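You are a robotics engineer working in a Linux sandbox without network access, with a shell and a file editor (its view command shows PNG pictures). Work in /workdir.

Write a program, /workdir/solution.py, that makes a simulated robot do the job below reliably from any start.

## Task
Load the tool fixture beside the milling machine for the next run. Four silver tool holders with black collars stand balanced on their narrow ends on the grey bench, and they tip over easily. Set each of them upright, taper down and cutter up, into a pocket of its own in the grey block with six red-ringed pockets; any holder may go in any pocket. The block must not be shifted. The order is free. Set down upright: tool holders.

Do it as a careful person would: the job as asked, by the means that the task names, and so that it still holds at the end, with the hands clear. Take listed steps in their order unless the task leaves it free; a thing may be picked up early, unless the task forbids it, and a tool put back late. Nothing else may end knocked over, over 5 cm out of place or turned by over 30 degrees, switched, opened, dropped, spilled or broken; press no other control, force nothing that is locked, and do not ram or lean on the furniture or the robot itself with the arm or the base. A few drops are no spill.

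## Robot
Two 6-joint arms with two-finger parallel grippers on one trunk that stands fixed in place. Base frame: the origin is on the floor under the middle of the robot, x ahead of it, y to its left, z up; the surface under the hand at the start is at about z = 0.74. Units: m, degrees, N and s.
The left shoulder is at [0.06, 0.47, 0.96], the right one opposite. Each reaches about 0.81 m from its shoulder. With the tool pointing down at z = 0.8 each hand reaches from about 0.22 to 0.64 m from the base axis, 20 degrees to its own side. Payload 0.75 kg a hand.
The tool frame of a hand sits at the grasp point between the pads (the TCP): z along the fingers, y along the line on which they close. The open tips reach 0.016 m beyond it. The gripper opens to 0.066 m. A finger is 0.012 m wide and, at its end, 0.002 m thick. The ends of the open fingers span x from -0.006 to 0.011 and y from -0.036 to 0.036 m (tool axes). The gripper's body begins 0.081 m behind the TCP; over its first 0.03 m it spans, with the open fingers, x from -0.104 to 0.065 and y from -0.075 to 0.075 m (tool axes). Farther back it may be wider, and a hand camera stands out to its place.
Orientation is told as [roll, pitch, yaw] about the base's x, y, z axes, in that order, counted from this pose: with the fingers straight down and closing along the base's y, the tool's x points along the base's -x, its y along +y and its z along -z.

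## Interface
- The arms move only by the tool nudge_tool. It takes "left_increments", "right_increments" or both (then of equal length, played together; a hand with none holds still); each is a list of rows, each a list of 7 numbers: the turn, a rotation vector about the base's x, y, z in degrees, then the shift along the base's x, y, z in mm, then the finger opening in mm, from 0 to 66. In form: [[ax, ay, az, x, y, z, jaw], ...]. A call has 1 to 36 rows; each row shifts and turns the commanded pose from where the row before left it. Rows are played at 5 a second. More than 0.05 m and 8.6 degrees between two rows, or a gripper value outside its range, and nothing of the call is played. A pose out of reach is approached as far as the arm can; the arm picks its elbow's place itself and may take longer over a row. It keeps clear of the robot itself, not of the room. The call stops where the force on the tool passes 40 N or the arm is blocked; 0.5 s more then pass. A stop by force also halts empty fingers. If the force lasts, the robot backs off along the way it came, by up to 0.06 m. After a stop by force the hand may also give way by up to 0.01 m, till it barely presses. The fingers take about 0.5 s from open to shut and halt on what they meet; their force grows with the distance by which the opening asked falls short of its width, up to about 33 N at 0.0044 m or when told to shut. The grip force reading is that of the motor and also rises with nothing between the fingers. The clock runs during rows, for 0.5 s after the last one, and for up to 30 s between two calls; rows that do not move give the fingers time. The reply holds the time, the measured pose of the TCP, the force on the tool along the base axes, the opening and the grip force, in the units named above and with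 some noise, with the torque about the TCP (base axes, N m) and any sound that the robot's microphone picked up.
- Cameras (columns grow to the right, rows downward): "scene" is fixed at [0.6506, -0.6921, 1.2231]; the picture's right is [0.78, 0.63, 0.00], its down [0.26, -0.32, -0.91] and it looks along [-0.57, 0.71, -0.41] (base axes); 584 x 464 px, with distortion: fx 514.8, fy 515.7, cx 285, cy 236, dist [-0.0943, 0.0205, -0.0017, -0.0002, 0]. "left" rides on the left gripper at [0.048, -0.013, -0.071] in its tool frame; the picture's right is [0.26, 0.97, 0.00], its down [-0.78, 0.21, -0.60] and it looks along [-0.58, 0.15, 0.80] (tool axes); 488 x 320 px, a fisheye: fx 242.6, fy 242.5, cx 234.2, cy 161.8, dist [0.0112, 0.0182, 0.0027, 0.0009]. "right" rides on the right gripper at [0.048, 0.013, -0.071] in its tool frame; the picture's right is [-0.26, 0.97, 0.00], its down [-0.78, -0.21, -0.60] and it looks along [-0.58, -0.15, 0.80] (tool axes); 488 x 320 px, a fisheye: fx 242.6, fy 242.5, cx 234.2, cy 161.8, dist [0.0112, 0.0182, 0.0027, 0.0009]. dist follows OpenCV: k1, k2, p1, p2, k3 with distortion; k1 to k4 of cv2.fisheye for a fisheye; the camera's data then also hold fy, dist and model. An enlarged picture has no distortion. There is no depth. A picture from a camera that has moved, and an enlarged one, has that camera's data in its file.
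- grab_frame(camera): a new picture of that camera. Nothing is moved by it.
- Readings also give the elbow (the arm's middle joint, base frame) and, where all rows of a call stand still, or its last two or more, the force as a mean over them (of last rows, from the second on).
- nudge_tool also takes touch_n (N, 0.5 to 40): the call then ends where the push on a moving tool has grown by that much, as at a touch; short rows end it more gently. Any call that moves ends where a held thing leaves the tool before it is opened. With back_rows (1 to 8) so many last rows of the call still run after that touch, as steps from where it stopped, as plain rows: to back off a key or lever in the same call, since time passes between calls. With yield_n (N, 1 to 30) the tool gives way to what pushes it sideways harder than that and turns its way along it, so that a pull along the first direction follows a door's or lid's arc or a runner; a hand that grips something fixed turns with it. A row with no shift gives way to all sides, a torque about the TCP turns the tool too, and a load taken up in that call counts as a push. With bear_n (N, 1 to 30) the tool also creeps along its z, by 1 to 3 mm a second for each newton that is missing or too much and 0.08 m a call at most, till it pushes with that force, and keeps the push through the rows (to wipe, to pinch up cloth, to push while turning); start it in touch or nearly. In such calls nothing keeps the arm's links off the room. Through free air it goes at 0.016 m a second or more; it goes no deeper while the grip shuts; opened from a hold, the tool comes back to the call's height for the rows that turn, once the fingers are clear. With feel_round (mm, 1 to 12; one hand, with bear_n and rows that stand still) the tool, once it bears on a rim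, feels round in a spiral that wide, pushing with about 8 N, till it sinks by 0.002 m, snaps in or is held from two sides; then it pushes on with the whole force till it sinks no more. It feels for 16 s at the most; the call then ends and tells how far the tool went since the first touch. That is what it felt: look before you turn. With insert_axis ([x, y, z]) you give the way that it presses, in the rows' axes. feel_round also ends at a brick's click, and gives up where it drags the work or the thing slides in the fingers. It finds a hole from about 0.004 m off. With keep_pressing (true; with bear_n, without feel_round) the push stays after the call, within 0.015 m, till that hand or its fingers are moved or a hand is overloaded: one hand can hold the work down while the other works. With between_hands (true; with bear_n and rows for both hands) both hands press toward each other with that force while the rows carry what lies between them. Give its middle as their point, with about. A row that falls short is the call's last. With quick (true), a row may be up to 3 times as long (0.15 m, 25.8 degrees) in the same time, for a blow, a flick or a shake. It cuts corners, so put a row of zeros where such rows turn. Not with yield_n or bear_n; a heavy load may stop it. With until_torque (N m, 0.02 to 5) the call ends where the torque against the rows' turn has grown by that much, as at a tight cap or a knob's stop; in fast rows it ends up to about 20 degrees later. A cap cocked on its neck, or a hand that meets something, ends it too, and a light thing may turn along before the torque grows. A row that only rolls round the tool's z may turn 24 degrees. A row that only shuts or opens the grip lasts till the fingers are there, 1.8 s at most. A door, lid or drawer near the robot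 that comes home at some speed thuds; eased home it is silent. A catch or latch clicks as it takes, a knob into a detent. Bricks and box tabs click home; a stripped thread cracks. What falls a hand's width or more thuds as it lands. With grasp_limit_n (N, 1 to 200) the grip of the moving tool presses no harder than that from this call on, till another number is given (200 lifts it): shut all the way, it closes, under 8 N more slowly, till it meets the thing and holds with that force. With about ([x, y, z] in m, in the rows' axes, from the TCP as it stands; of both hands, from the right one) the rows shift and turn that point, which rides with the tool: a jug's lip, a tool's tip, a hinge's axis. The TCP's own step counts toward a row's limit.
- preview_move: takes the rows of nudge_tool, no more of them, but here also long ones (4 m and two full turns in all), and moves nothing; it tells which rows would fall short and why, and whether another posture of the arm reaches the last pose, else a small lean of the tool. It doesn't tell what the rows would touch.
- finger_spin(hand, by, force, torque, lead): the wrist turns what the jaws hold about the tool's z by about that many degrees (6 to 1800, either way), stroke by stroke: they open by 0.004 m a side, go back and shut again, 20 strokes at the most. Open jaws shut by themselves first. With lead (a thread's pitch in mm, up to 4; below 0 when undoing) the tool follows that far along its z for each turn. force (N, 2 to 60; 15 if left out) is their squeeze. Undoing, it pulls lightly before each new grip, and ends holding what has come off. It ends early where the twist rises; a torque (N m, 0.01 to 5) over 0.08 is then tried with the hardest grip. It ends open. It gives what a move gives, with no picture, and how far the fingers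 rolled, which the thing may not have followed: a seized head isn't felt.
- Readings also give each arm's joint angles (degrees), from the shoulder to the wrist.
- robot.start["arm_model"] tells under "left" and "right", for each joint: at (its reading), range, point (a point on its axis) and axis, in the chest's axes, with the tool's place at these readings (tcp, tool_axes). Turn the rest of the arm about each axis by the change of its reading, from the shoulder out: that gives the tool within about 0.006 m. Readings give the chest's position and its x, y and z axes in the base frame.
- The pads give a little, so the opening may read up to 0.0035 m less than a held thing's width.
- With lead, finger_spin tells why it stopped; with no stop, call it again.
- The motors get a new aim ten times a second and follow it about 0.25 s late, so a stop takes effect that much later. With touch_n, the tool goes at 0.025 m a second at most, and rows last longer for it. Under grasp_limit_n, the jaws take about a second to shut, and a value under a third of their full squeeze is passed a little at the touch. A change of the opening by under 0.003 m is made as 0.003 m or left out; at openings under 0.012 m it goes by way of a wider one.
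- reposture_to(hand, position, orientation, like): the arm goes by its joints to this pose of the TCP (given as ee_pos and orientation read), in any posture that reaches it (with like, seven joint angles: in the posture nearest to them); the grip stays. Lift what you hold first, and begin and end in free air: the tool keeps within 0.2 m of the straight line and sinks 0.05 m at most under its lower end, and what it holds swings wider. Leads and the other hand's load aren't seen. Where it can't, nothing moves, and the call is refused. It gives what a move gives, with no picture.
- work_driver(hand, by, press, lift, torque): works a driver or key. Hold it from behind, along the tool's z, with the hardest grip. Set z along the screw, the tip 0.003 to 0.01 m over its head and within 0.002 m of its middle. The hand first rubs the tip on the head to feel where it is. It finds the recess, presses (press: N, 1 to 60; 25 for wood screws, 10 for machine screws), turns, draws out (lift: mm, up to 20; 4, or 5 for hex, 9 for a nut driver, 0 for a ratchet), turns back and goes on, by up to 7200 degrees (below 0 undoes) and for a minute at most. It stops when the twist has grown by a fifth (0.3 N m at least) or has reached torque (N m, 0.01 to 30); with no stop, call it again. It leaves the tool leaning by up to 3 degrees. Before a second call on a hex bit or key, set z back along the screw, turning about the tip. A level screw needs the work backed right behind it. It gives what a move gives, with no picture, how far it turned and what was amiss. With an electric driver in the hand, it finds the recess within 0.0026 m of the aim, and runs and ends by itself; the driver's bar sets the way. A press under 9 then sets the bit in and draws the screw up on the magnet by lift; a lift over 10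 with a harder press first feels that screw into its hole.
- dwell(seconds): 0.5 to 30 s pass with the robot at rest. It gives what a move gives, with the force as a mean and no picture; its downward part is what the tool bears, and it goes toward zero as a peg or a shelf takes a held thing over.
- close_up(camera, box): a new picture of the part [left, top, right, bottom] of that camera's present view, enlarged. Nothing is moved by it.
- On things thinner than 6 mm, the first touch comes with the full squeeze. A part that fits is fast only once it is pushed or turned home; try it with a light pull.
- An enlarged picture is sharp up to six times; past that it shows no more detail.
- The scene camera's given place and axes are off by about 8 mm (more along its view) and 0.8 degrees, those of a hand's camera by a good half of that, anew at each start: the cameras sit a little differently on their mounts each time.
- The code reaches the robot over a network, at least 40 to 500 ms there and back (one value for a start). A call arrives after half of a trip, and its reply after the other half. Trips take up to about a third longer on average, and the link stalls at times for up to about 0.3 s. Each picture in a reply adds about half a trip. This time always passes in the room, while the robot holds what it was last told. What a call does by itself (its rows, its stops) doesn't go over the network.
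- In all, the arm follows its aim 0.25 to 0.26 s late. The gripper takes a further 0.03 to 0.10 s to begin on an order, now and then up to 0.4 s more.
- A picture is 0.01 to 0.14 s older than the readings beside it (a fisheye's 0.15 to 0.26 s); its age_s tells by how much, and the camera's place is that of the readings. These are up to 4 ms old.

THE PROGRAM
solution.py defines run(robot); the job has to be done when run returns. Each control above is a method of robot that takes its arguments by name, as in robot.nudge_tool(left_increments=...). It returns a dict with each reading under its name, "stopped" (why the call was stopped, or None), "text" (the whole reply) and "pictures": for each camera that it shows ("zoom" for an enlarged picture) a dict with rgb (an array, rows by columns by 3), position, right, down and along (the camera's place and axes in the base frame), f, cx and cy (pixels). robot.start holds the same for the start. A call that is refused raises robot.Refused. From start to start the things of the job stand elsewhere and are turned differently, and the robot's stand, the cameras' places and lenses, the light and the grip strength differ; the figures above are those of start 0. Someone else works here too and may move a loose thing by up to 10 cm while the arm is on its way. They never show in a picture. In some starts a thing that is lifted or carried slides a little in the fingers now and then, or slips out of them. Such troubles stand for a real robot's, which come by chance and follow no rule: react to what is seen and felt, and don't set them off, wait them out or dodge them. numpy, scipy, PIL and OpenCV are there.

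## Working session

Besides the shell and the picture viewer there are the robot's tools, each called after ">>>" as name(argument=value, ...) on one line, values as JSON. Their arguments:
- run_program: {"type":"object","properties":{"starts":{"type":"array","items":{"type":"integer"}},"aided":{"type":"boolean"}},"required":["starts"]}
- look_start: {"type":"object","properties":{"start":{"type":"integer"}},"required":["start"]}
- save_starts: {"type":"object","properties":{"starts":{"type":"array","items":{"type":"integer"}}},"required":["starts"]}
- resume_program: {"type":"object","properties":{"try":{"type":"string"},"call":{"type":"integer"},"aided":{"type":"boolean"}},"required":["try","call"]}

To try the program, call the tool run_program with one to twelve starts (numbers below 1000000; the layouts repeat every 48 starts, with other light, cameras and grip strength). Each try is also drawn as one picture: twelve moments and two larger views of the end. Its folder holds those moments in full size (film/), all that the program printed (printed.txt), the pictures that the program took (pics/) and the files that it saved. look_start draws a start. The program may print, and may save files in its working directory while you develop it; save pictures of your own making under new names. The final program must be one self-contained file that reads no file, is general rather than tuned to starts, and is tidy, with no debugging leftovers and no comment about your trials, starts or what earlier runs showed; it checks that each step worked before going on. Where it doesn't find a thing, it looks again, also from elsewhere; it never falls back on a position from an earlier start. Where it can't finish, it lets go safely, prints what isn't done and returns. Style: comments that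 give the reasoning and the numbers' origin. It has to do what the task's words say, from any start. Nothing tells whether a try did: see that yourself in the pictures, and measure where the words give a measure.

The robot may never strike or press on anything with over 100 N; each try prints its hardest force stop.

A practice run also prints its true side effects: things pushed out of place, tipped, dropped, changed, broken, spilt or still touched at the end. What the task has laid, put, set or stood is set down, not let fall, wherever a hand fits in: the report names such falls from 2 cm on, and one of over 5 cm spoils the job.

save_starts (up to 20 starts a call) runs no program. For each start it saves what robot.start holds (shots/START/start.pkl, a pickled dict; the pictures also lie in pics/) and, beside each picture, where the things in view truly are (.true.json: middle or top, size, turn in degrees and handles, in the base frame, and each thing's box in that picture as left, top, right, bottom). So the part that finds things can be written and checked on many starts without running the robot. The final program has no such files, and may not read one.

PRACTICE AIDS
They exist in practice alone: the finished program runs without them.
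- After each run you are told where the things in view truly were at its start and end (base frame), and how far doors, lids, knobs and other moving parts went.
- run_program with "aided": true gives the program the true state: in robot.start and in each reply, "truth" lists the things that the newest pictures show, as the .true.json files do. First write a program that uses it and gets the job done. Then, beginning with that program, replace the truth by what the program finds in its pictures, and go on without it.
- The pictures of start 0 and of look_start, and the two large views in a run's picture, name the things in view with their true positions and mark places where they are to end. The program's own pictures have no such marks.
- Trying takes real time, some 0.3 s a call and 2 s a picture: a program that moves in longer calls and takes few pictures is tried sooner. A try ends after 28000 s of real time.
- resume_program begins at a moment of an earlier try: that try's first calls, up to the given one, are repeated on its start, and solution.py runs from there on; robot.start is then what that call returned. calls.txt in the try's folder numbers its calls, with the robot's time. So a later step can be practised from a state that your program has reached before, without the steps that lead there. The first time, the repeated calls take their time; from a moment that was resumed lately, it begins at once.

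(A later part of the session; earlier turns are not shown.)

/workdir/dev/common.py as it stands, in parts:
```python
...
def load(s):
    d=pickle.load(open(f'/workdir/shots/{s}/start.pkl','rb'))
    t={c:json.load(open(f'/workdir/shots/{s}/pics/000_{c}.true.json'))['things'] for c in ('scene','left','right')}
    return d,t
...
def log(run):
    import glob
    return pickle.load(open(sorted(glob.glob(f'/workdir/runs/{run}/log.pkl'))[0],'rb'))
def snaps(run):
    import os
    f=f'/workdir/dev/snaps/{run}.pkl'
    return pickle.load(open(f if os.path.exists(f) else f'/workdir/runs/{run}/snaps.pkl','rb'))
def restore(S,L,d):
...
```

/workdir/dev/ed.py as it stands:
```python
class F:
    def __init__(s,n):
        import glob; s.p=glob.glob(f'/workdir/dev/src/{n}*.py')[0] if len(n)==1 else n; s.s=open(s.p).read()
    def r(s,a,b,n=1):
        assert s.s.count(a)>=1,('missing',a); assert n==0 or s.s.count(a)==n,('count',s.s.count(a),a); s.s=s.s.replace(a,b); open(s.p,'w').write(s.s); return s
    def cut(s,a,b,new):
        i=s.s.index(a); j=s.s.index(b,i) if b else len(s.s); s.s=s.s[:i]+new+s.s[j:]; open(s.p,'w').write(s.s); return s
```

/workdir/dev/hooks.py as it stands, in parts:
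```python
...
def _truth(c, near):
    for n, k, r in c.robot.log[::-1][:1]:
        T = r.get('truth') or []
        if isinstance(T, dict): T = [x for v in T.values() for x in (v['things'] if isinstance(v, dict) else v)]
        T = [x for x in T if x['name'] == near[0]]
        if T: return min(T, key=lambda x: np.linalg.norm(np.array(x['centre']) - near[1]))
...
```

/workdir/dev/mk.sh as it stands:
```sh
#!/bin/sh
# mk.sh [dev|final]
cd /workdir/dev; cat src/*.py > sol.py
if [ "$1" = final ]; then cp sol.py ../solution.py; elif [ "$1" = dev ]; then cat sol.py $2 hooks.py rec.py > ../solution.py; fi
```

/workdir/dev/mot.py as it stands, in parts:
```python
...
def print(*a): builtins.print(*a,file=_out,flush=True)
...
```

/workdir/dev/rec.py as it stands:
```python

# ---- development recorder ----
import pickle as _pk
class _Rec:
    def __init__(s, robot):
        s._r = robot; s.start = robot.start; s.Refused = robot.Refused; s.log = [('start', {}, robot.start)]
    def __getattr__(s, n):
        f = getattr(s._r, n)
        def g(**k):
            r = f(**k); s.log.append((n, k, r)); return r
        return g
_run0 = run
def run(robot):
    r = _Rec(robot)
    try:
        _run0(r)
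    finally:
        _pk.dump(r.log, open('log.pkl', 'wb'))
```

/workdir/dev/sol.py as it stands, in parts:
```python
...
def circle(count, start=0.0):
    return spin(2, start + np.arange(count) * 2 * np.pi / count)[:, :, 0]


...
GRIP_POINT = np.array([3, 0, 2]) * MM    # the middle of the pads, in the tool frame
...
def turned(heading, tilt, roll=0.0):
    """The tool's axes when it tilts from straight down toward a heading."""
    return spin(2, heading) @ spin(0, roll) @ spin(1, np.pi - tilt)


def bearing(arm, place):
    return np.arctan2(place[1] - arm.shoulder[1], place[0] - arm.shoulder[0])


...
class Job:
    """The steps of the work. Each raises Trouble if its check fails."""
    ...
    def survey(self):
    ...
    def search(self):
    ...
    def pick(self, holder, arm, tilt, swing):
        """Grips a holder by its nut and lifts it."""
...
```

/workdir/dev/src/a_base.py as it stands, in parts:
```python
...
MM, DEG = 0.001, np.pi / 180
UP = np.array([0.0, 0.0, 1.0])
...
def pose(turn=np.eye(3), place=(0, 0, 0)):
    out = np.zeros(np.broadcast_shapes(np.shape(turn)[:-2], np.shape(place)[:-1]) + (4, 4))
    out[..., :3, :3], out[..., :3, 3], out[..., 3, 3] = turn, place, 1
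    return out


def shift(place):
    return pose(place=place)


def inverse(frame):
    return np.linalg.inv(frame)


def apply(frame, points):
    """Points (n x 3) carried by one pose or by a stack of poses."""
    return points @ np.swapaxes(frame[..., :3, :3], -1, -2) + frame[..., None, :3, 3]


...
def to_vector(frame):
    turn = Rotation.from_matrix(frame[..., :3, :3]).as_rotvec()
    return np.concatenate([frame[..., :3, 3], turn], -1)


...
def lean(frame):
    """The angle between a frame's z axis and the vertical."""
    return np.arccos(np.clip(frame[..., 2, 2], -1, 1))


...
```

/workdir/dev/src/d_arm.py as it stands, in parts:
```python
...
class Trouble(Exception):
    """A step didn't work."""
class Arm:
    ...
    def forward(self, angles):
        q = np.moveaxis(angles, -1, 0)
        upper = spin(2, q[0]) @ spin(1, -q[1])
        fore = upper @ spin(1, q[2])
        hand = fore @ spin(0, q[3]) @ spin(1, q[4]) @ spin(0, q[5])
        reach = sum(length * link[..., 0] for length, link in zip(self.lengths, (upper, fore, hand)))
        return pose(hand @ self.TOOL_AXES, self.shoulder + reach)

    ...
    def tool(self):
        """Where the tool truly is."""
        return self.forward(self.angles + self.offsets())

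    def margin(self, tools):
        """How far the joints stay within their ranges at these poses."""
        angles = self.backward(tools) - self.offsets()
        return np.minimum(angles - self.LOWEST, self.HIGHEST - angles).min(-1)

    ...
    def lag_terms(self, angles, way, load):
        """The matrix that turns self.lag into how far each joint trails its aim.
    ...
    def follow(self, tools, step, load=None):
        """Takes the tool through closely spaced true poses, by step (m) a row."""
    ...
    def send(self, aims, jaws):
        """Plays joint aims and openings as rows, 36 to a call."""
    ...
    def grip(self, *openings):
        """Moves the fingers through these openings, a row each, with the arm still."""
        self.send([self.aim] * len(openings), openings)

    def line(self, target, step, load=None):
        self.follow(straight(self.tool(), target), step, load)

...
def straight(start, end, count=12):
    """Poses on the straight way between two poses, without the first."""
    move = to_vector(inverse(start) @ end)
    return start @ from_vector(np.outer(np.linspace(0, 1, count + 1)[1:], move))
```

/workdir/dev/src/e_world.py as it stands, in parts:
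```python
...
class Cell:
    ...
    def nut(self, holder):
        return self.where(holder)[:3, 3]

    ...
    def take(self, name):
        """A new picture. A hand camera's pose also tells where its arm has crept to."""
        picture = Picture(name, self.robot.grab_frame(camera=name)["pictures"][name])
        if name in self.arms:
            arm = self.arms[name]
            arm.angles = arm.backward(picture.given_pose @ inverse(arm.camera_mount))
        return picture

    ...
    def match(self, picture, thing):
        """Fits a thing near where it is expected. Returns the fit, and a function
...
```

```bash
cd /workdir/dev; export OMP_NUM_THREADS=1 OPENBLAS_NUM_THREADS=1; cat > mv.py <<'E'
from common import *; import sys,glob
for d in sorted(sum((glob.glob(f'/workdir/runs/{a}') for a in sys.argv[1:]),[])):
    run=d.split('/')[-1]; L=log(run); seen=[]; out=[]
    for i,(n,k,r) in enumerate(L):
        T=r.get('truth') or []
        for x in T:
            if not x['name'].startswith('tool holder'): continue
            c=np.array(x['centre'])
            if ('rack' in x['name'] or abs(x['foot_top_z'][0]-0.74)<0.0015) and not any(np.linalg.norm(c-s)<0.008 for s in seen):
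                seen.append(c); out.append(f"[{i}]{'R' if 'rack' in x['name'] else ''}{(c[:2]*1000).round().astype(int).tolist()}")
    print(run,' '.join(out))
E
python3 mv.py '009*' '008*'; cat ../runs/009_start24/printed.txt; grep -h "False" ../runs/009*/dbg.txt | awk '{print $3,$4,$6}' | sort | tr '\n' ';'
```

```text
008_start1 [0][327, 58] [0]R[363, -139] [0][295, -405] [0][252, 53] [0][287, 226]
008_start2 [0][451, 216] [0]R[380, -130] [0][403, -282] [0][226, 32] [0][367, 130]
008_start3 [0][385, 95] [0]R[305, -154] [0][341, -340] [0][225, 110] [0][343, 296]
008_start4 [0][460, 108] [0]R[346, -156] [0][512, -274] [0][411, 16] [0][442, 273]
008_start5 [0][369, 129] [0]R[316, -115] [0][322, -325] [0][247, 172] [0][382, 268]
008_start6 [0][418, 69] [0]R[366, -160] [0][465, -380] [0][244, 117] [0][333, 213]
008_start7 [0][457, 137] [0]R[387, -144] [0][423, -366] [0][419, 65] [0][237, 119]
008_start8 [0][446, 106] [0]R[368, -155] [0][394, -363] [0][278, 208] [0][477, 267]
009_start1 [0][327, 58] [0]R[363, -139] [0][295, -405] [0][252, 53] [0][287, 226]
009_start10 [0][447, 210] [0]R[386, -106] [0][347, -300] [0][245, 177] [0][321, 96]
009_start11 [0][440, 193] [0]R[300, -55] [0][435, -367] [0][279, 211] [0][447, 284]
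009_start12 [0][437, 86] [0]R[381, -265] [0][422, -446] [0][233, -56] [0][254, 110]
009_start13 [0][467, 104] [0]R[366, -160] [0][370, -402] [0][386, 47] [0][312, 187]
009_start20 [0][333, -6] [0]R[352, -279] [0][413, -471] [0][262, 107] [0][390, 194]
009_start24 [0][370, 34] [0]R[390, -274] [0][431, -497] [0][269, 91] [0][413, 255]
009_start29 [0][522, 202] [0]R[456, -242] [0][445, -441] [0][336, 53] [0][339, 216]
009_start3 [0][385, 95] [0]R[305, -154] [0][341, -340] [0][225, 110] [0][343, 296]
009_start4 [0][460, 108] [0]R[346, -156] [0][512, -274] [0][411, 16] [0][442, 273]
009_start6 [0][418, 69] [0]R[366, -160] [0][465, -380] [0][244, 117] [0][333, 213]
009_start8 [0][446, 106] [0]R[368, -155] [0][394, -363] [0][278, 208] [0][477, 267]
a holder isn't where it was
l h0 114/0.59/0.71;l h0 129/0.56/0.60;l h0 144/0.51/0.66;l h0 187/0.58/0.72;l h0 189/0.48/0.40;l h0 38/0.34/0.28;l h0 40/0.35/0.57;l h1 180/0.51/0.50;l h1 187/0.56/0.67;l h1 189/0.53/0.49;l h1 48/0.33/0.82;l h2 126/0.56/0.93;l h3 189/0.50/0.38;l rack 100/0.65/0.46;l rack 116/0.47/0.14;l rack 129/0.52/0.16;l rack 142/0.63/0.79;l rack 143/0.47/0.76;l rack 200/0.51/0.56;l rack 60/0.67/0.96;l rack 62/0.68/0.88;r h0 36/0.56/0.48;r h2 106/0.58/0.66;r h2 139/0.58/0.65;r h2 41/0.59/0.60;r h3 82/0.29/0.52;r rack 105/0.67/0.92;r rack 58/0.66/0.84;r rack 68/0.62/0.87;sz h1 32/0.47/0.71;sz h2 53/0.57/0.79;sz rack 101/0.65/0.99;sz rack 102/0.63/0.97;sz rack 102/0.64/0.90;sz rack 103/0.69/0.98;sz rack 104/0.62/0.93;sz rack 105/0.66/0.92;sz rack 105/0.66/0.94;sz rack 107/0.65/0.94;sz rack 109/0.62/0.86;sz rack 110/0.64/0.97;sz rack 111/0.61/0.99;sz rack 111/0.64/0.99;sz rack 111/0.67/0.97;sz rack 111/0.68/0.95;sz rack 112/0.61/0.96;sz rack 114/0.61/0.98;sz rack 114/0.63/0.97;sz rack 118/0.63/0.99;sz rack 121/0.60/0.89;sz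 rack 121/0.61/0.87;sz rack 121/0.69/0.98;sz rack 123/0.69/0.96;sz rack 124/0.61/0.98;sz rack 125/0.67/0.96;sz rack 125/0.69/0.99;sz rack 126/0.53/0.89;sz rack 127/0.68/1.00;sz rack 127/0.69/0.99;sz rack 133/0.56/0.85;sz rack 142/0.60/0.78;sz rack 142/0.67/1.00;sz rack 142/0.68/1.00;sz rack 142/0.70/1.00;sz rack 143/0.70/0.99;sz rack 144/0.58/0.92;sz rack 145/0.66/0.99;sz rack 146/0.58/0.71;sz rack 147/0.69/0.98;sz rack 148/0.57/0.82;sz rack 148/0.66/0.91;sz rack 151/0.62/0.79;sz rack 160/0.57/0.61;sz rack 162/0.67/0.74;sz rack 165/0.70/0.66;sz rack 179/0.57/0.68;sz rack 182/0.63/0.86;sz rack 182/0.65/0.91;sz rack 185/0.63/0.78;sz rack 189/0.61/0.76;sz rack 189/0.70/0.88;sz rack 69/0.67/0.98;sz rack 86/0.70/0.90;sz rack 88/0.60/0.98;sz rack 93/0.59/0.96;sz rack 97/0.67/0.99;sz rack 99/0.62/0.90;sz rack 99/0.62/0.91;
```

```bash
cd /workdir/dev; export OMP_NUM_THREADS=1 OPENBLAS_NUM_THREADS=1; python3 - <<'E'
from ed import F
F('d').r('''            aims.append(angles + self.lag_terms(angles, way, self.load) @ self.lag)
        self.send(aims + aims[-1:], [self.jaw] * (len(aims) + 1))
''','''            aim = angles + self.lag_terms(angles, way, self.load) @ self.lag
            # These leads reach 40 mm: build them up gently, and keep to a row's limits.
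            jump = to_vector(inverse(self.forward(aims[-1])) @ self.forward(aim))
            rows = int(max(np.linalg.norm(jump[:3]) / (step + 6 * MM if len(aims) == 1 else 47 * MM),
                           np.linalg.norm(jump[3:]) / (8 * DEG))) + 1
            aims.extend(np.linspace(aims[-1], aim, rows + 1)[1:])
        self.send(aims[1:] + aims[-1:], [self.jaw] * len(aims))
''').r("aims, run = [], np.zeros(6)","aims, run = [self.aim], np.zeros(6)"
).r("def send(self, aims, jaws):","def send(self, aims, jaws, **options):"
).r('''rows.tolist()})''','''rows.tolist()}, **options)'''
).r("def grip(self, *openings):","def grip(self, *openings, **options):").r("len(openings), openings)","len(openings), openings, **options)")
F('f').r("GRIP_POINT = np.array([3, 0, 2]) * MM    # the middle of the pads, in the tool frame","GRIP_POINT = np.array([2, 0, -3]) * MM   # in the tool frame: the nut lies wholly on the pads")
E
cat > exp4.py <<'E'

def _work(self):
    cell=self.cell; self.survey()
    if len(cell.holders)<4: self.search()
    arm=cell.arms['right']; holder=min(cell.holders,key=lambda h:cell.nut(h)[1])
    self.pick(holder,arm,0.0,0.0)
    def rec(tag):
        cell.take(arm.side); x=_truth(cell,('tool holder',arm.tool()[:3,3]))
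        cell.take('scene'); x=x or _truth(cell,('tool holder',arm.tool()[:3,3]))
        N=[r for n,k,r in cell.robot.log if n=='nudge_tool'][-1]['right_grasp_force']
        c=apply(inverse(arm.tool()),np.array([x['centre']]))[0]/MM
        print(tag,'tooltilt %.0f'%(180-lean(arm.tool())/DEG),'lean',x['tilt'],'centre in tool',c,'dist %.1f'%np.linalg.norm(c-GRIP_POINT/MM),'w %.1f'%(arm.opening/MM),'N',N)
    P=cell.nut(holder)+UP*-0.06; hd=bearing(arm,P)
    def to(t): arm.line(pose(turned(hd,t*DEG),P)@shift(-GRIP_POINT),12*MM)
    try:
      for lim in (200,18,13,10,8,6,5,4):
        arm.grip(0,0,0,grasp_limit_n=lim); rec(f'lim {lim}')
        to(62); rec('  +62'); to(0); rec('   0')
    except Trouble as e: print(e)
Job.work=_work
E
./mk.sh dev exp4.py
```

```text
(no output)
```

>>> run_program(starts=[3,6], aided=true)

```text
start 3: the program ran to its end; ended at 64 s after 32 calls; force stops 0; side effects: holder is still touched; picture: runs/010_start3/film.png
truly, at the start (base frame, m): tool holder middle [0.385, 0.095, 0.821], turned -36.0 degrees; tool holder rack middle [0.305, -0.154, 0.775], turned 14.0 degrees; tool holder middle [0.341, -0.34, 0.821], turned -119.0 degrees; tool holder middle [0.225, 0.11, 0.821], turned 154.0 degrees; tool holder middle [0.343, 0.296, 0.821], turned -117.0 degrees; aluminium blank middle [0.6, -0.503, 0.758], turned -90.0 degrees; vice jaw middle [0.404, -0.73, 0.806], slid to 0.0 (shut 0.0, open 0.008); vice screw middle [0.428, -0.73, 0.789], turned to -0.0 degrees (shut 0.0, open -720.0); parts tray middle [0.6, -0.56, 0.751], turned -90.0 degrees; aluminium blank middle [0.6, -0.615, 0.758], turned -89.0 degrees; fixture pallet middle [0.37, -0.73, 0.774], turned -90.0 degrees
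truly, at the end (base frame, m): tool holder middle [0.385, 0.095, 0.821], turned -36.0 degrees; tool holder rack middle [0.305, -0.154, 0.775], turned 14.0 degrees; tool holder middle [0.343, -0.341, 0.907], turned -119.0 degrees; tool holder middle [0.225, 0.11, 0.821], turned 154.0 degrees; tool holder middle [0.343, 0.296, 0.821], turned -117.0 degrees; aluminium blank middle [0.6, -0.503, 0.758], turned -90.0 degrees; parts tray middle [0.6, -0.56, 0.751], turned -90.0 degrees; aluminium blank middle [0.6, -0.615, 0.758], turned -89.0 degrees; vice jaw middle [0.404, -0.73, 0.806], slid to 0.0 (shut 0.0, open 0.008); vice screw middle [0.428, -0.73, 0.789], turned to -0.0 degrees (shut 0.0, open -720.0); fixture pallet middle [0.37, -0.73, 0.774], turned -90.0 degrees
truly, parts that move: vice jaw slides from 0 (shut) to 8 (open) mm: 0 at the start, 0 to 0 on the way, 0 at the end; vice screw turns from 0 (shut) to -720 (open) degrees: -0 at the start, -0 to -0 on the way, -0 at the end
lim 200 tooltilt 0 lean 0 centre in tool [ 6.2 -4.  33.5] dist 37.0 w 31.0 N 32.4
EXC  r = f(**k); s.log.append((n, k, r)); return r
           ~~~~~~~~~~~~^^
Refused: row 32 steps farther than a row can; nothing moved

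start 6: the program ran to its end; ended at 122 s after 49 calls; force stops 0; side effects: holder tipped; holder is still touched; picture: runs/010_start6/film.png
truly, at the start (base frame, m): tool holder middle [0.418, 0.069, 0.821], turned 173.0 degrees; tool holder rack middle [0.366, -0.16, 0.775], turned -112.0 degrees; tool holder middle [0.465, -0.38, 0.821], turned -162.0 degrees; tool holder middle [0.244, 0.117, 0.821], turned -117.0 degrees; tool holder middle [0.333, 0.213, 0.821], turned -59.0 degrees; aluminium blank middle [0.6, -0.503, 0.758], turned -90.0 degrees
truly, at the end (base frame, m): tool holder middle [0.418, 0.069, 0.821], turned 173.0 degrees; tool holder rack middle [0.384, -0.14, 0.775], turned -118.0 degrees; tool holder middle [0.328, -0.48, 0.796], turned 180.0 degrees; tool holder middle [0.244, 0.117, 0.821], turned -117.0 degrees; tool holder middle [0.333, 0.213, 0.821], turned -59.0 degrees; aluminium blank middle [0.6, -0.503, 0.758], turned -90.0 degrees; fixture pallet middle [0.37, -0.73, 0.774], turned -90.0 degrees; vice jaw middle [0.404, -0.73, 0.806], slid to 0.0 (shut 0.0, open 0.008); vice screw middle [0.428, -0.73, 0.789], turned to -0.0 degrees (shut 0.0, open -720.0); parts tray middle [0.6, -0.56, 0.751], turned -90.0 degrees; aluminium blank middle [0.6, -0.615, 0.758], turned -89.0 degrees
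truly, parts that move: vice jaw slides from 0 (shut) to 8 (open) mm: 0 at the start, 0 to 0 on the way, 0 at the end; vice screw turns from 0 (shut) to -720 (open) degrees: -0 at the start, -0 to -0 on the way, -0 at the end; rack clear button slides from 0 (shut) to 3 (open) mm: -0 at the start, -0 to -0 on the way, -0 at the end; rack count button slides from 0 (shut) to 3 (open) mm: -0 at the start, -0 to -0 on the way, -0 at the end
lim 200 tooltilt 0 lean 0 centre in tool [-2.7 -0.1 33.1] dist 36.4 w 31.2 N 32.5
  +62 tooltilt 62 lean 61 centre in tool [-0.8  1.9 34.7] dist 37.9 w 31.2 N 33.3
   0 tooltilt 44 lean 68 centre in tool [21.3 -0.  16.2] dist 27.2 w 31.4 N 33.0
lim 18 tooltilt 44 lean 67 centre in tool [20.7  0.2 16.4] dist 26.9 w 31.6 N 17.8
EXC  r = f(**k); s.log.append((n, k, r)); return r
           ~~~~~~~~~~~~^^
Refused: row 31 steps farther than a row can; nothing moved
```

```bash
cd /workdir/dev; python3 - <<'E'
from ed import F
F('d').r('''        self.follow(straight(self.tool(), target), step, load)
''','''        way = straight(self.tool(), target)
        if self.margin(way).min() < min(self.margin(self.tool()), 0) - 8 * DEG:
            raise Trouble(f"a straight move is out of the {self.side} arm's reach")
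        self.follow(way, step, load)
''')
F('exp4.py').r("self.pick(holder,arm,0.0,0.0)","self.pick(holder,arm,0.0,-90*DEG)").r("hd=bearing(arm,P)","hd=bearing(arm,P)-90*DEG").r("UP*-0.06","[0,-0.08,-0.05]")
E
./mk.sh dev exp4.py
```

```text
(no output)
```

>>> run_program(starts=[3,1], aided=true)

```text
start 3: the program ran to its end; ended at 136 s after 93 calls; force stops 0; side effects: holder is still touched; picture: runs/011_start3/film.png
truly, at the start (base frame, m): tool holder middle [0.385, 0.095, 0.821], turned -36.0 degrees; tool holder rack middle [0.305, -0.154, 0.775], turned 14.0 degrees; tool holder middle [0.341, -0.34, 0.821], turned -119.0 degrees; tool holder middle [0.225, 0.11, 0.821], turned 154.0 degrees; tool holder middle [0.343, 0.296, 0.821], turned -117.0 degrees; aluminium blank middle [0.6, -0.503, 0.758], turned -90.0 degrees; vice jaw middle [0.404, -0.73, 0.806], slid to 0.0 (shut 0.0, open 0.008); vice screw middle [0.428, -0.73, 0.789], turned to -0.0 degrees (shut 0.0, open -720.0); parts tray middle [0.6, -0.56, 0.751], turned -90.0 degrees; aluminium blank middle [0.6, -0.615, 0.758], turned -89.0 degrees; fixture pallet middle [0.37, -0.73, 0.774], turned -90.0 degrees
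truly, at the end (base frame, m): tool holder middle [0.385, 0.095, 0.821], turned -36.0 degrees; tool holder rack middle [0.305, -0.154, 0.775], turned 14.0 degrees; tool holder middle [0.336, -0.42, 0.821], turned -136.0 degrees; tool holder middle [0.225, 0.11, 0.821], turned 154.0 degrees; tool holder middle [0.343, 0.296, 0.821], turned -117.0 degrees; aluminium blank middle [0.6, -0.503, 0.758], turned -90.0 degrees; vice jaw middle [0.404, -0.73, 0.806], slid to 0.0 (shut 0.0, open 0.008); parts tray middle [0.6, -0.56, 0.751], turned -90.0 degrees; fixture pallet middle [0.37, -0.73, 0.774], turned -90.0 degrees; aluminium blank middle [0.6, -0.615, 0.758], turned -89.0 degrees
truly, parts that move: vice jaw slides from 0 (shut) to 8 (open) mm: 0 at the start, 0 to 0 on the way, 0 at the end; vice screw turns from 0 (shut) to -720 (open) degrees: -0 at the start, -0 to -0 on the way, -0 at the end
lim 200 tooltilt 0 lean 0 centre in tool [-1.  -3.5 33.3] dist 36.6 w 31.0 N 32.6
  +62 tooltilt 62 lean 62 centre in tool [ 1.2 -3.1 36.7] dist 39.8 w 31.0 N 33.1
   0 tooltilt 0 lean 0 centre in tool [-2.2 -2.9 34.2] dist 37.5 w 31.0 N 33.1
lim 18 tooltilt 0 lean 0 centre in tool [-2.3 -2.8 34.3] dist 37.6 w 31.2 N 16.7
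  +62 tooltilt 61 lean 56 centre in tool [ 2.9 -3.1 36.5] dist 39.7 w 31.2 N 17.2
   0 tooltilt 0 lean 5 centre in tool [ 0.5 -2.1 33.9] dist 37.0 w 31.2 N 17.2
lim 13 tooltilt 0 lean 5 centre in tool [ 0.8 -2.7 33.8] dist 37.0 w 31.2 N 13.1
  +62 tooltilt 62 lean 53 centre in tool [ 4.8 -3.7 36. ] dist 39.3 w 31.2 N 14.0
   0 tooltilt 0 lean 9 centre in tool [ 2.4 -2.7 34.4] dist 37.5 w 31.2 N 13.8
lim 10 tooltilt 0 lean 9 centre in tool [ 2.4 -2.5 34.3] dist 37.4 w 31.2 N 10.3
  +62 tooltilt 62 lean 41 centre in tool [10.  -3.4 35.8] dist 39.7 w 31.2 N 10.0
   0 tooltilt 0 lean 23 centre in tool [ 9.7 -2.3 37.1] dist 40.9 w 31.2 N 10.2
lim 8 tooltilt 0 lean 23 centre in tool [10.  -3.1 37.1] dist 41.0 w 31.2 N 10.0
  +62 tooltilt 62 lean 33 centre in tool [16.1 -2.6 38.7] dist 44.1 w 31.2 N 10.5
   0 tooltilt 0 lean 29 centre in tool [13.  -3.2 36.5] dist 41.1 w 31.2 N 9.6
lim 6 tooltilt 0 lean 15 centre in tool [ 6.9 -3.2 40.4] dist 43.8 w 31.2 N 6.6
  +62 tooltilt 62 lean 15 centre in tool [27.3 -3.4 36.9] dist 47.4 w 31.2 N 6.5
   0 tooltilt 0 lean 13 centre in tool [ 8.3 -3.2 47.6] dist 51.1 w 31.5 N 6.8
lim 5 tooltilt 0 lean 12 centre in tool [ 7.  -2.3 47.6] dist 50.9 w 31.2 N 6.4
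  +62 tooltilt 62 lean 12 centre in tool [35.2 -2.9 40.1] dist 54.5 w 31.2 N 6.5
   0 tooltilt 0 lean 9 centre in tool [ 7.7 -2.7 56.2] dist 59.5 w 31.2 N 7.2
the right arm was stopped: stopped in row 3 (right hand): the held thing left the tool; the commanded pose is now the measured one

start 1: the program ran to its end; ended at 73 s after 27 calls; force stops 0; side effects: holder is still touched; picture: runs/011_start1/film.png
truly, at the start (base frame, m): tool holder middle [0.327, 0.058, 0.821], turned -178.0 degrees; tool holder rack middle [0.363, -0.139, 0.775], turned 172.0 degrees; tool holder middle [0.295, -0.405, 0.821], turned -102.0 degrees; tool holder middle [0.252, 0.053, 0.821], turned 96.0 degrees; tool holder middle [0.287, 0.226, 0.821], turned -116.0 degrees
truly, at the end (base frame, m): tool holder middle [0.327, 0.058, 0.821], turned -178.0 degrees; tool holder rack middle [0.363, -0.139, 0.775], turned 172.0 degrees; tool holder middle [0.294, -0.405, 0.855], turned -106.0 degrees; tool holder middle [0.252, 0.053, 0.821], turned 96.0 degrees; tool holder middle [0.287, 0.226, 0.821], turned -116.0 degrees; aluminium blank middle [0.55, -0.503, 0.758], turned -91.0 degrees; vice jaw middle [0.354, -0.73, 0.806], slid to 0.0 (shut 0.0, open 0.008); parts tray middle [0.55, -0.56, 0.751], turned -90.0 degrees; vice screw middle [0.377, -0.73, 0.789], turned to -0.0 degrees (shut 0.0, open -720.0); fixture pallet middle [0.32, -0.73, 0.774], turned -90.0 degrees
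truly, parts that move: vice jaw slides from 0 (shut) to 8 (open) mm: 0 at the start, 0 to 0 on the way, 0 at the end; vice screw turns from 0 (shut) to -720 (open) degrees: -0 at the start, -0 to -0 on the way, -0 at the end; rack clear button slides from 0 (shut) to 3 (open) mm: -0 at the start, -0 to -0 on the way, -0 at the end
EXC        ~~~^^^^^^^^^^^^^^^^^^^^^^^^
  File "solution.py", line 1189, in pick
    self.check_grip(holder)
    ~~~~~~~~~~~~~~~^^^^^^^^
  File "solution.py", line 1196, in check_grip
    raise Trouble("a holder has slipped out of the fingers")
<run_path>.Trouble: a holder has slipped out of the fingers
```

```bash
cd /workdir; grep -v "^ \{2,\}[A-Za-z~]" runs/011_start1/dbg.txt | tail -12 | cut -c1-220; ls runs/011_start1/film
```

```text
[22]   see r  h0 True 130/0.85/0.64 sur 0.9 upd [0.2 0.5 0.1] err [-6.7 -0.9 -0. ] tilt 0/0.0 z 0.74
[23]  move r to [ 288.8 -407.8  856. ] miss [0.3 0.5 0. ] 0.4deg F [1.2 0.2 7.6] w 66.0 el 130 t 67.2
[24]   see r  h0 True 134/0.90/0.71 sur 1.2 upd [-0.   0.1  0.2] err [-6.6 -0.9  0.1] tilt 0/0.1 z 0.74
[25]  grip r 0 -> 31.5 N 19.9
[26]   see r  h0 True 97/0.92/0.76 sur 1.0 upd [-0.9  0.2  0.6] err [-5.8 -0.5  0.8] tilt 1/0.5 z 0.74 nut [ 2.1 -0.5 -4.6] ax [-0.1 -0.5] foot [ 288.9 -406.3  740.9]
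[27]  move r to [ 289.  -408.4  940.4] miss [-0.1  0.9 -0.5] 0.8deg F [  2.7   1.3 -16.2] w 9.7 el 121 t 72.9
[27] TROUBLE a holder has slipped out of the fingers
[27] Traceback (most recent call last):
    _say(f'PICK h{s.cell.holders.index(h)} {arm.side} tilt {tilt/DEG:.0f} swing {swing/DEG:.0f} at {s.cell.nut(h)/MM}'); return old(s, h, arm, tilt, swing)
<run_path>.Trouble: a holder has slipped out of the fingers

[27] cpu 15 clock 72.9
00_0s.png
01_10s.png
02_16s.png
03_23s.png
04_29s.png
05_35s.png
06_40s.png
07_49s.png
08_59s.png
09_65s.png
10_73s.png
11_73s.png
```

View /workdir/runs/011_start1/film.png

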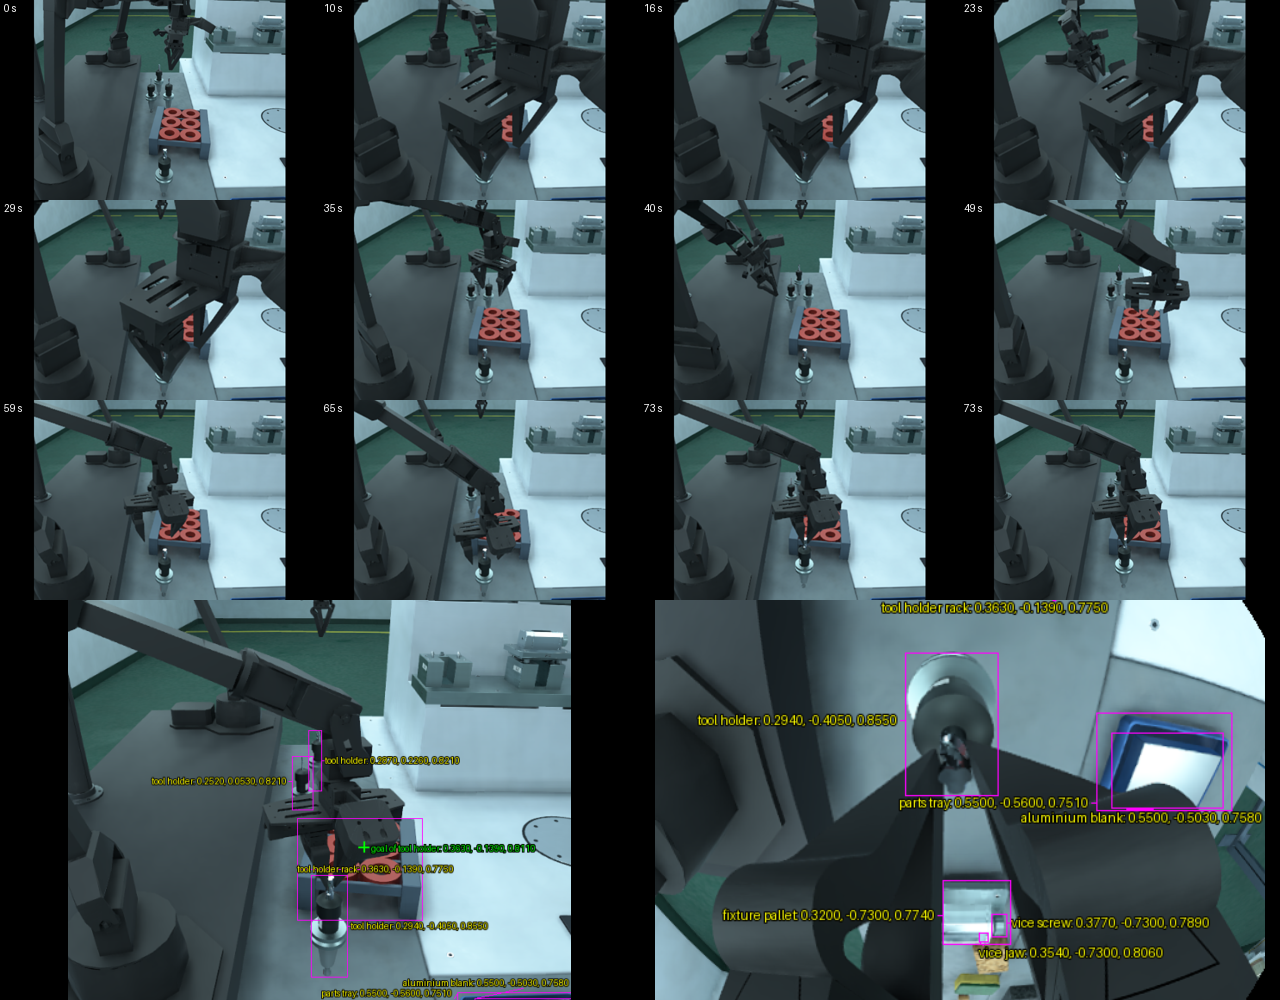

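```bash
cd /workdir/dev; export OMP_NUM_THREADS=1 OPENBLAS_NUM_THREADS=1; ./mk.sh; cat > v8.py <<'E'
from common import *; import sol as S, sys
rng=np.random.default_rng(1); out=[]
for run in sys.argv[2:]:
    L=log(run); SN=snaps(run)
    for d in SN:
        if d['thing']<2 or d['result'] is None or d['things'][d['thing']][1] or (d['result'] and rng.random()>0.25): continue
        c,p,t=restore(S,L,d); f,_=c.match(p,t); kind=('rack' if t.red else 'hold', 'hand' if p.camera!='scene' else 'scene')
        out.append((kind,1,f.count,f.share,f.contrast,run,d['call'],d['thing'],np.linalg.norm(f.frame[:3,3])))
        a=rng.random()*6.28; r=rng.uniform(0.02,0.1); t.base=S.shift([r*np.cos(a),r*np.sin(a),0])@t.base; f,_=c.match(p,t)
        if f.count>=(50 if t.red else 30): out.append((kind,0,f.count,f.share,f.contrast,run,d['call'],d['thing'],r))
pickle.dump(out,open(sys.argv[1],'wb'))
E
python3 v8.py o1 009_start{1,3,4,6,8,10} & python3 v8.py o2 009_start{11,12,13,20,24,29}; wait
python3 - <<'E'
import pickle,numpy as np,cv2
O=pickle.load(open('o1','rb'))+pickle.load(open('o2','rb')); ims=[]
for k in sorted({o[0] for o in O}):
    im=np.full((400,400,3),255,np.uint8)
    for v in np.arange(0,1.01,0.1): cv2.line(im,(int(v*399),0),(int(v*399),399),(220,)*3); y=int((1-v)*300); cv2.line(im,(0,y),(399,y),(220,)*3); cv2.putText(im,'%.1f'%v,(0,y+10),0,0.35,(0,0,0))
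    for o in O:
        if o[0]==k: cv2.circle(im,(int(o[3]*399),int((1-o[4])*300)),2 if o[2]>70 else 1,(0,150,0) if o[1] else (0,0,255),-1)
    cv2.putText(im,str(k),(30,390),0,0.5,(0,0,0)); ims.append(im)
cv2.imwrite('a.png',np.vstack([np.hstack(ims[:2]),np.hstack(ims[2:])]))
for o in O:
    if o[1] and o[4]<(0.6 if o[0][0]=='rack' else 0.42): print(o[0],o[2],round(o[3],2),round(o[4],2),o[5:8],round(o[8],2))
E
```

```text
('hold', 'hand') 38 0.34 0.28 ('009_start4', 83, 3) 0.66
('rack', 'hand') 200 0.51 0.56 ('009_start20', 51, 2) 0.72
('rack', 'hand') 129 0.52 0.16 ('009_start20', 59, 2) 0.57
('rack', 'hand') 100 0.65 0.46 ('009_start20', 61, 2) 0.58
('hold', 'hand') 189 0.48 0.4 ('009_start24', 54, 3) 0.99
('hold', 'hand') 189 0.5 0.38 ('009_start24', 54, 6) 0.8
('rack', 'hand') 116 0.47 0.14 ('009_start24', 63, 2) 0.61
```

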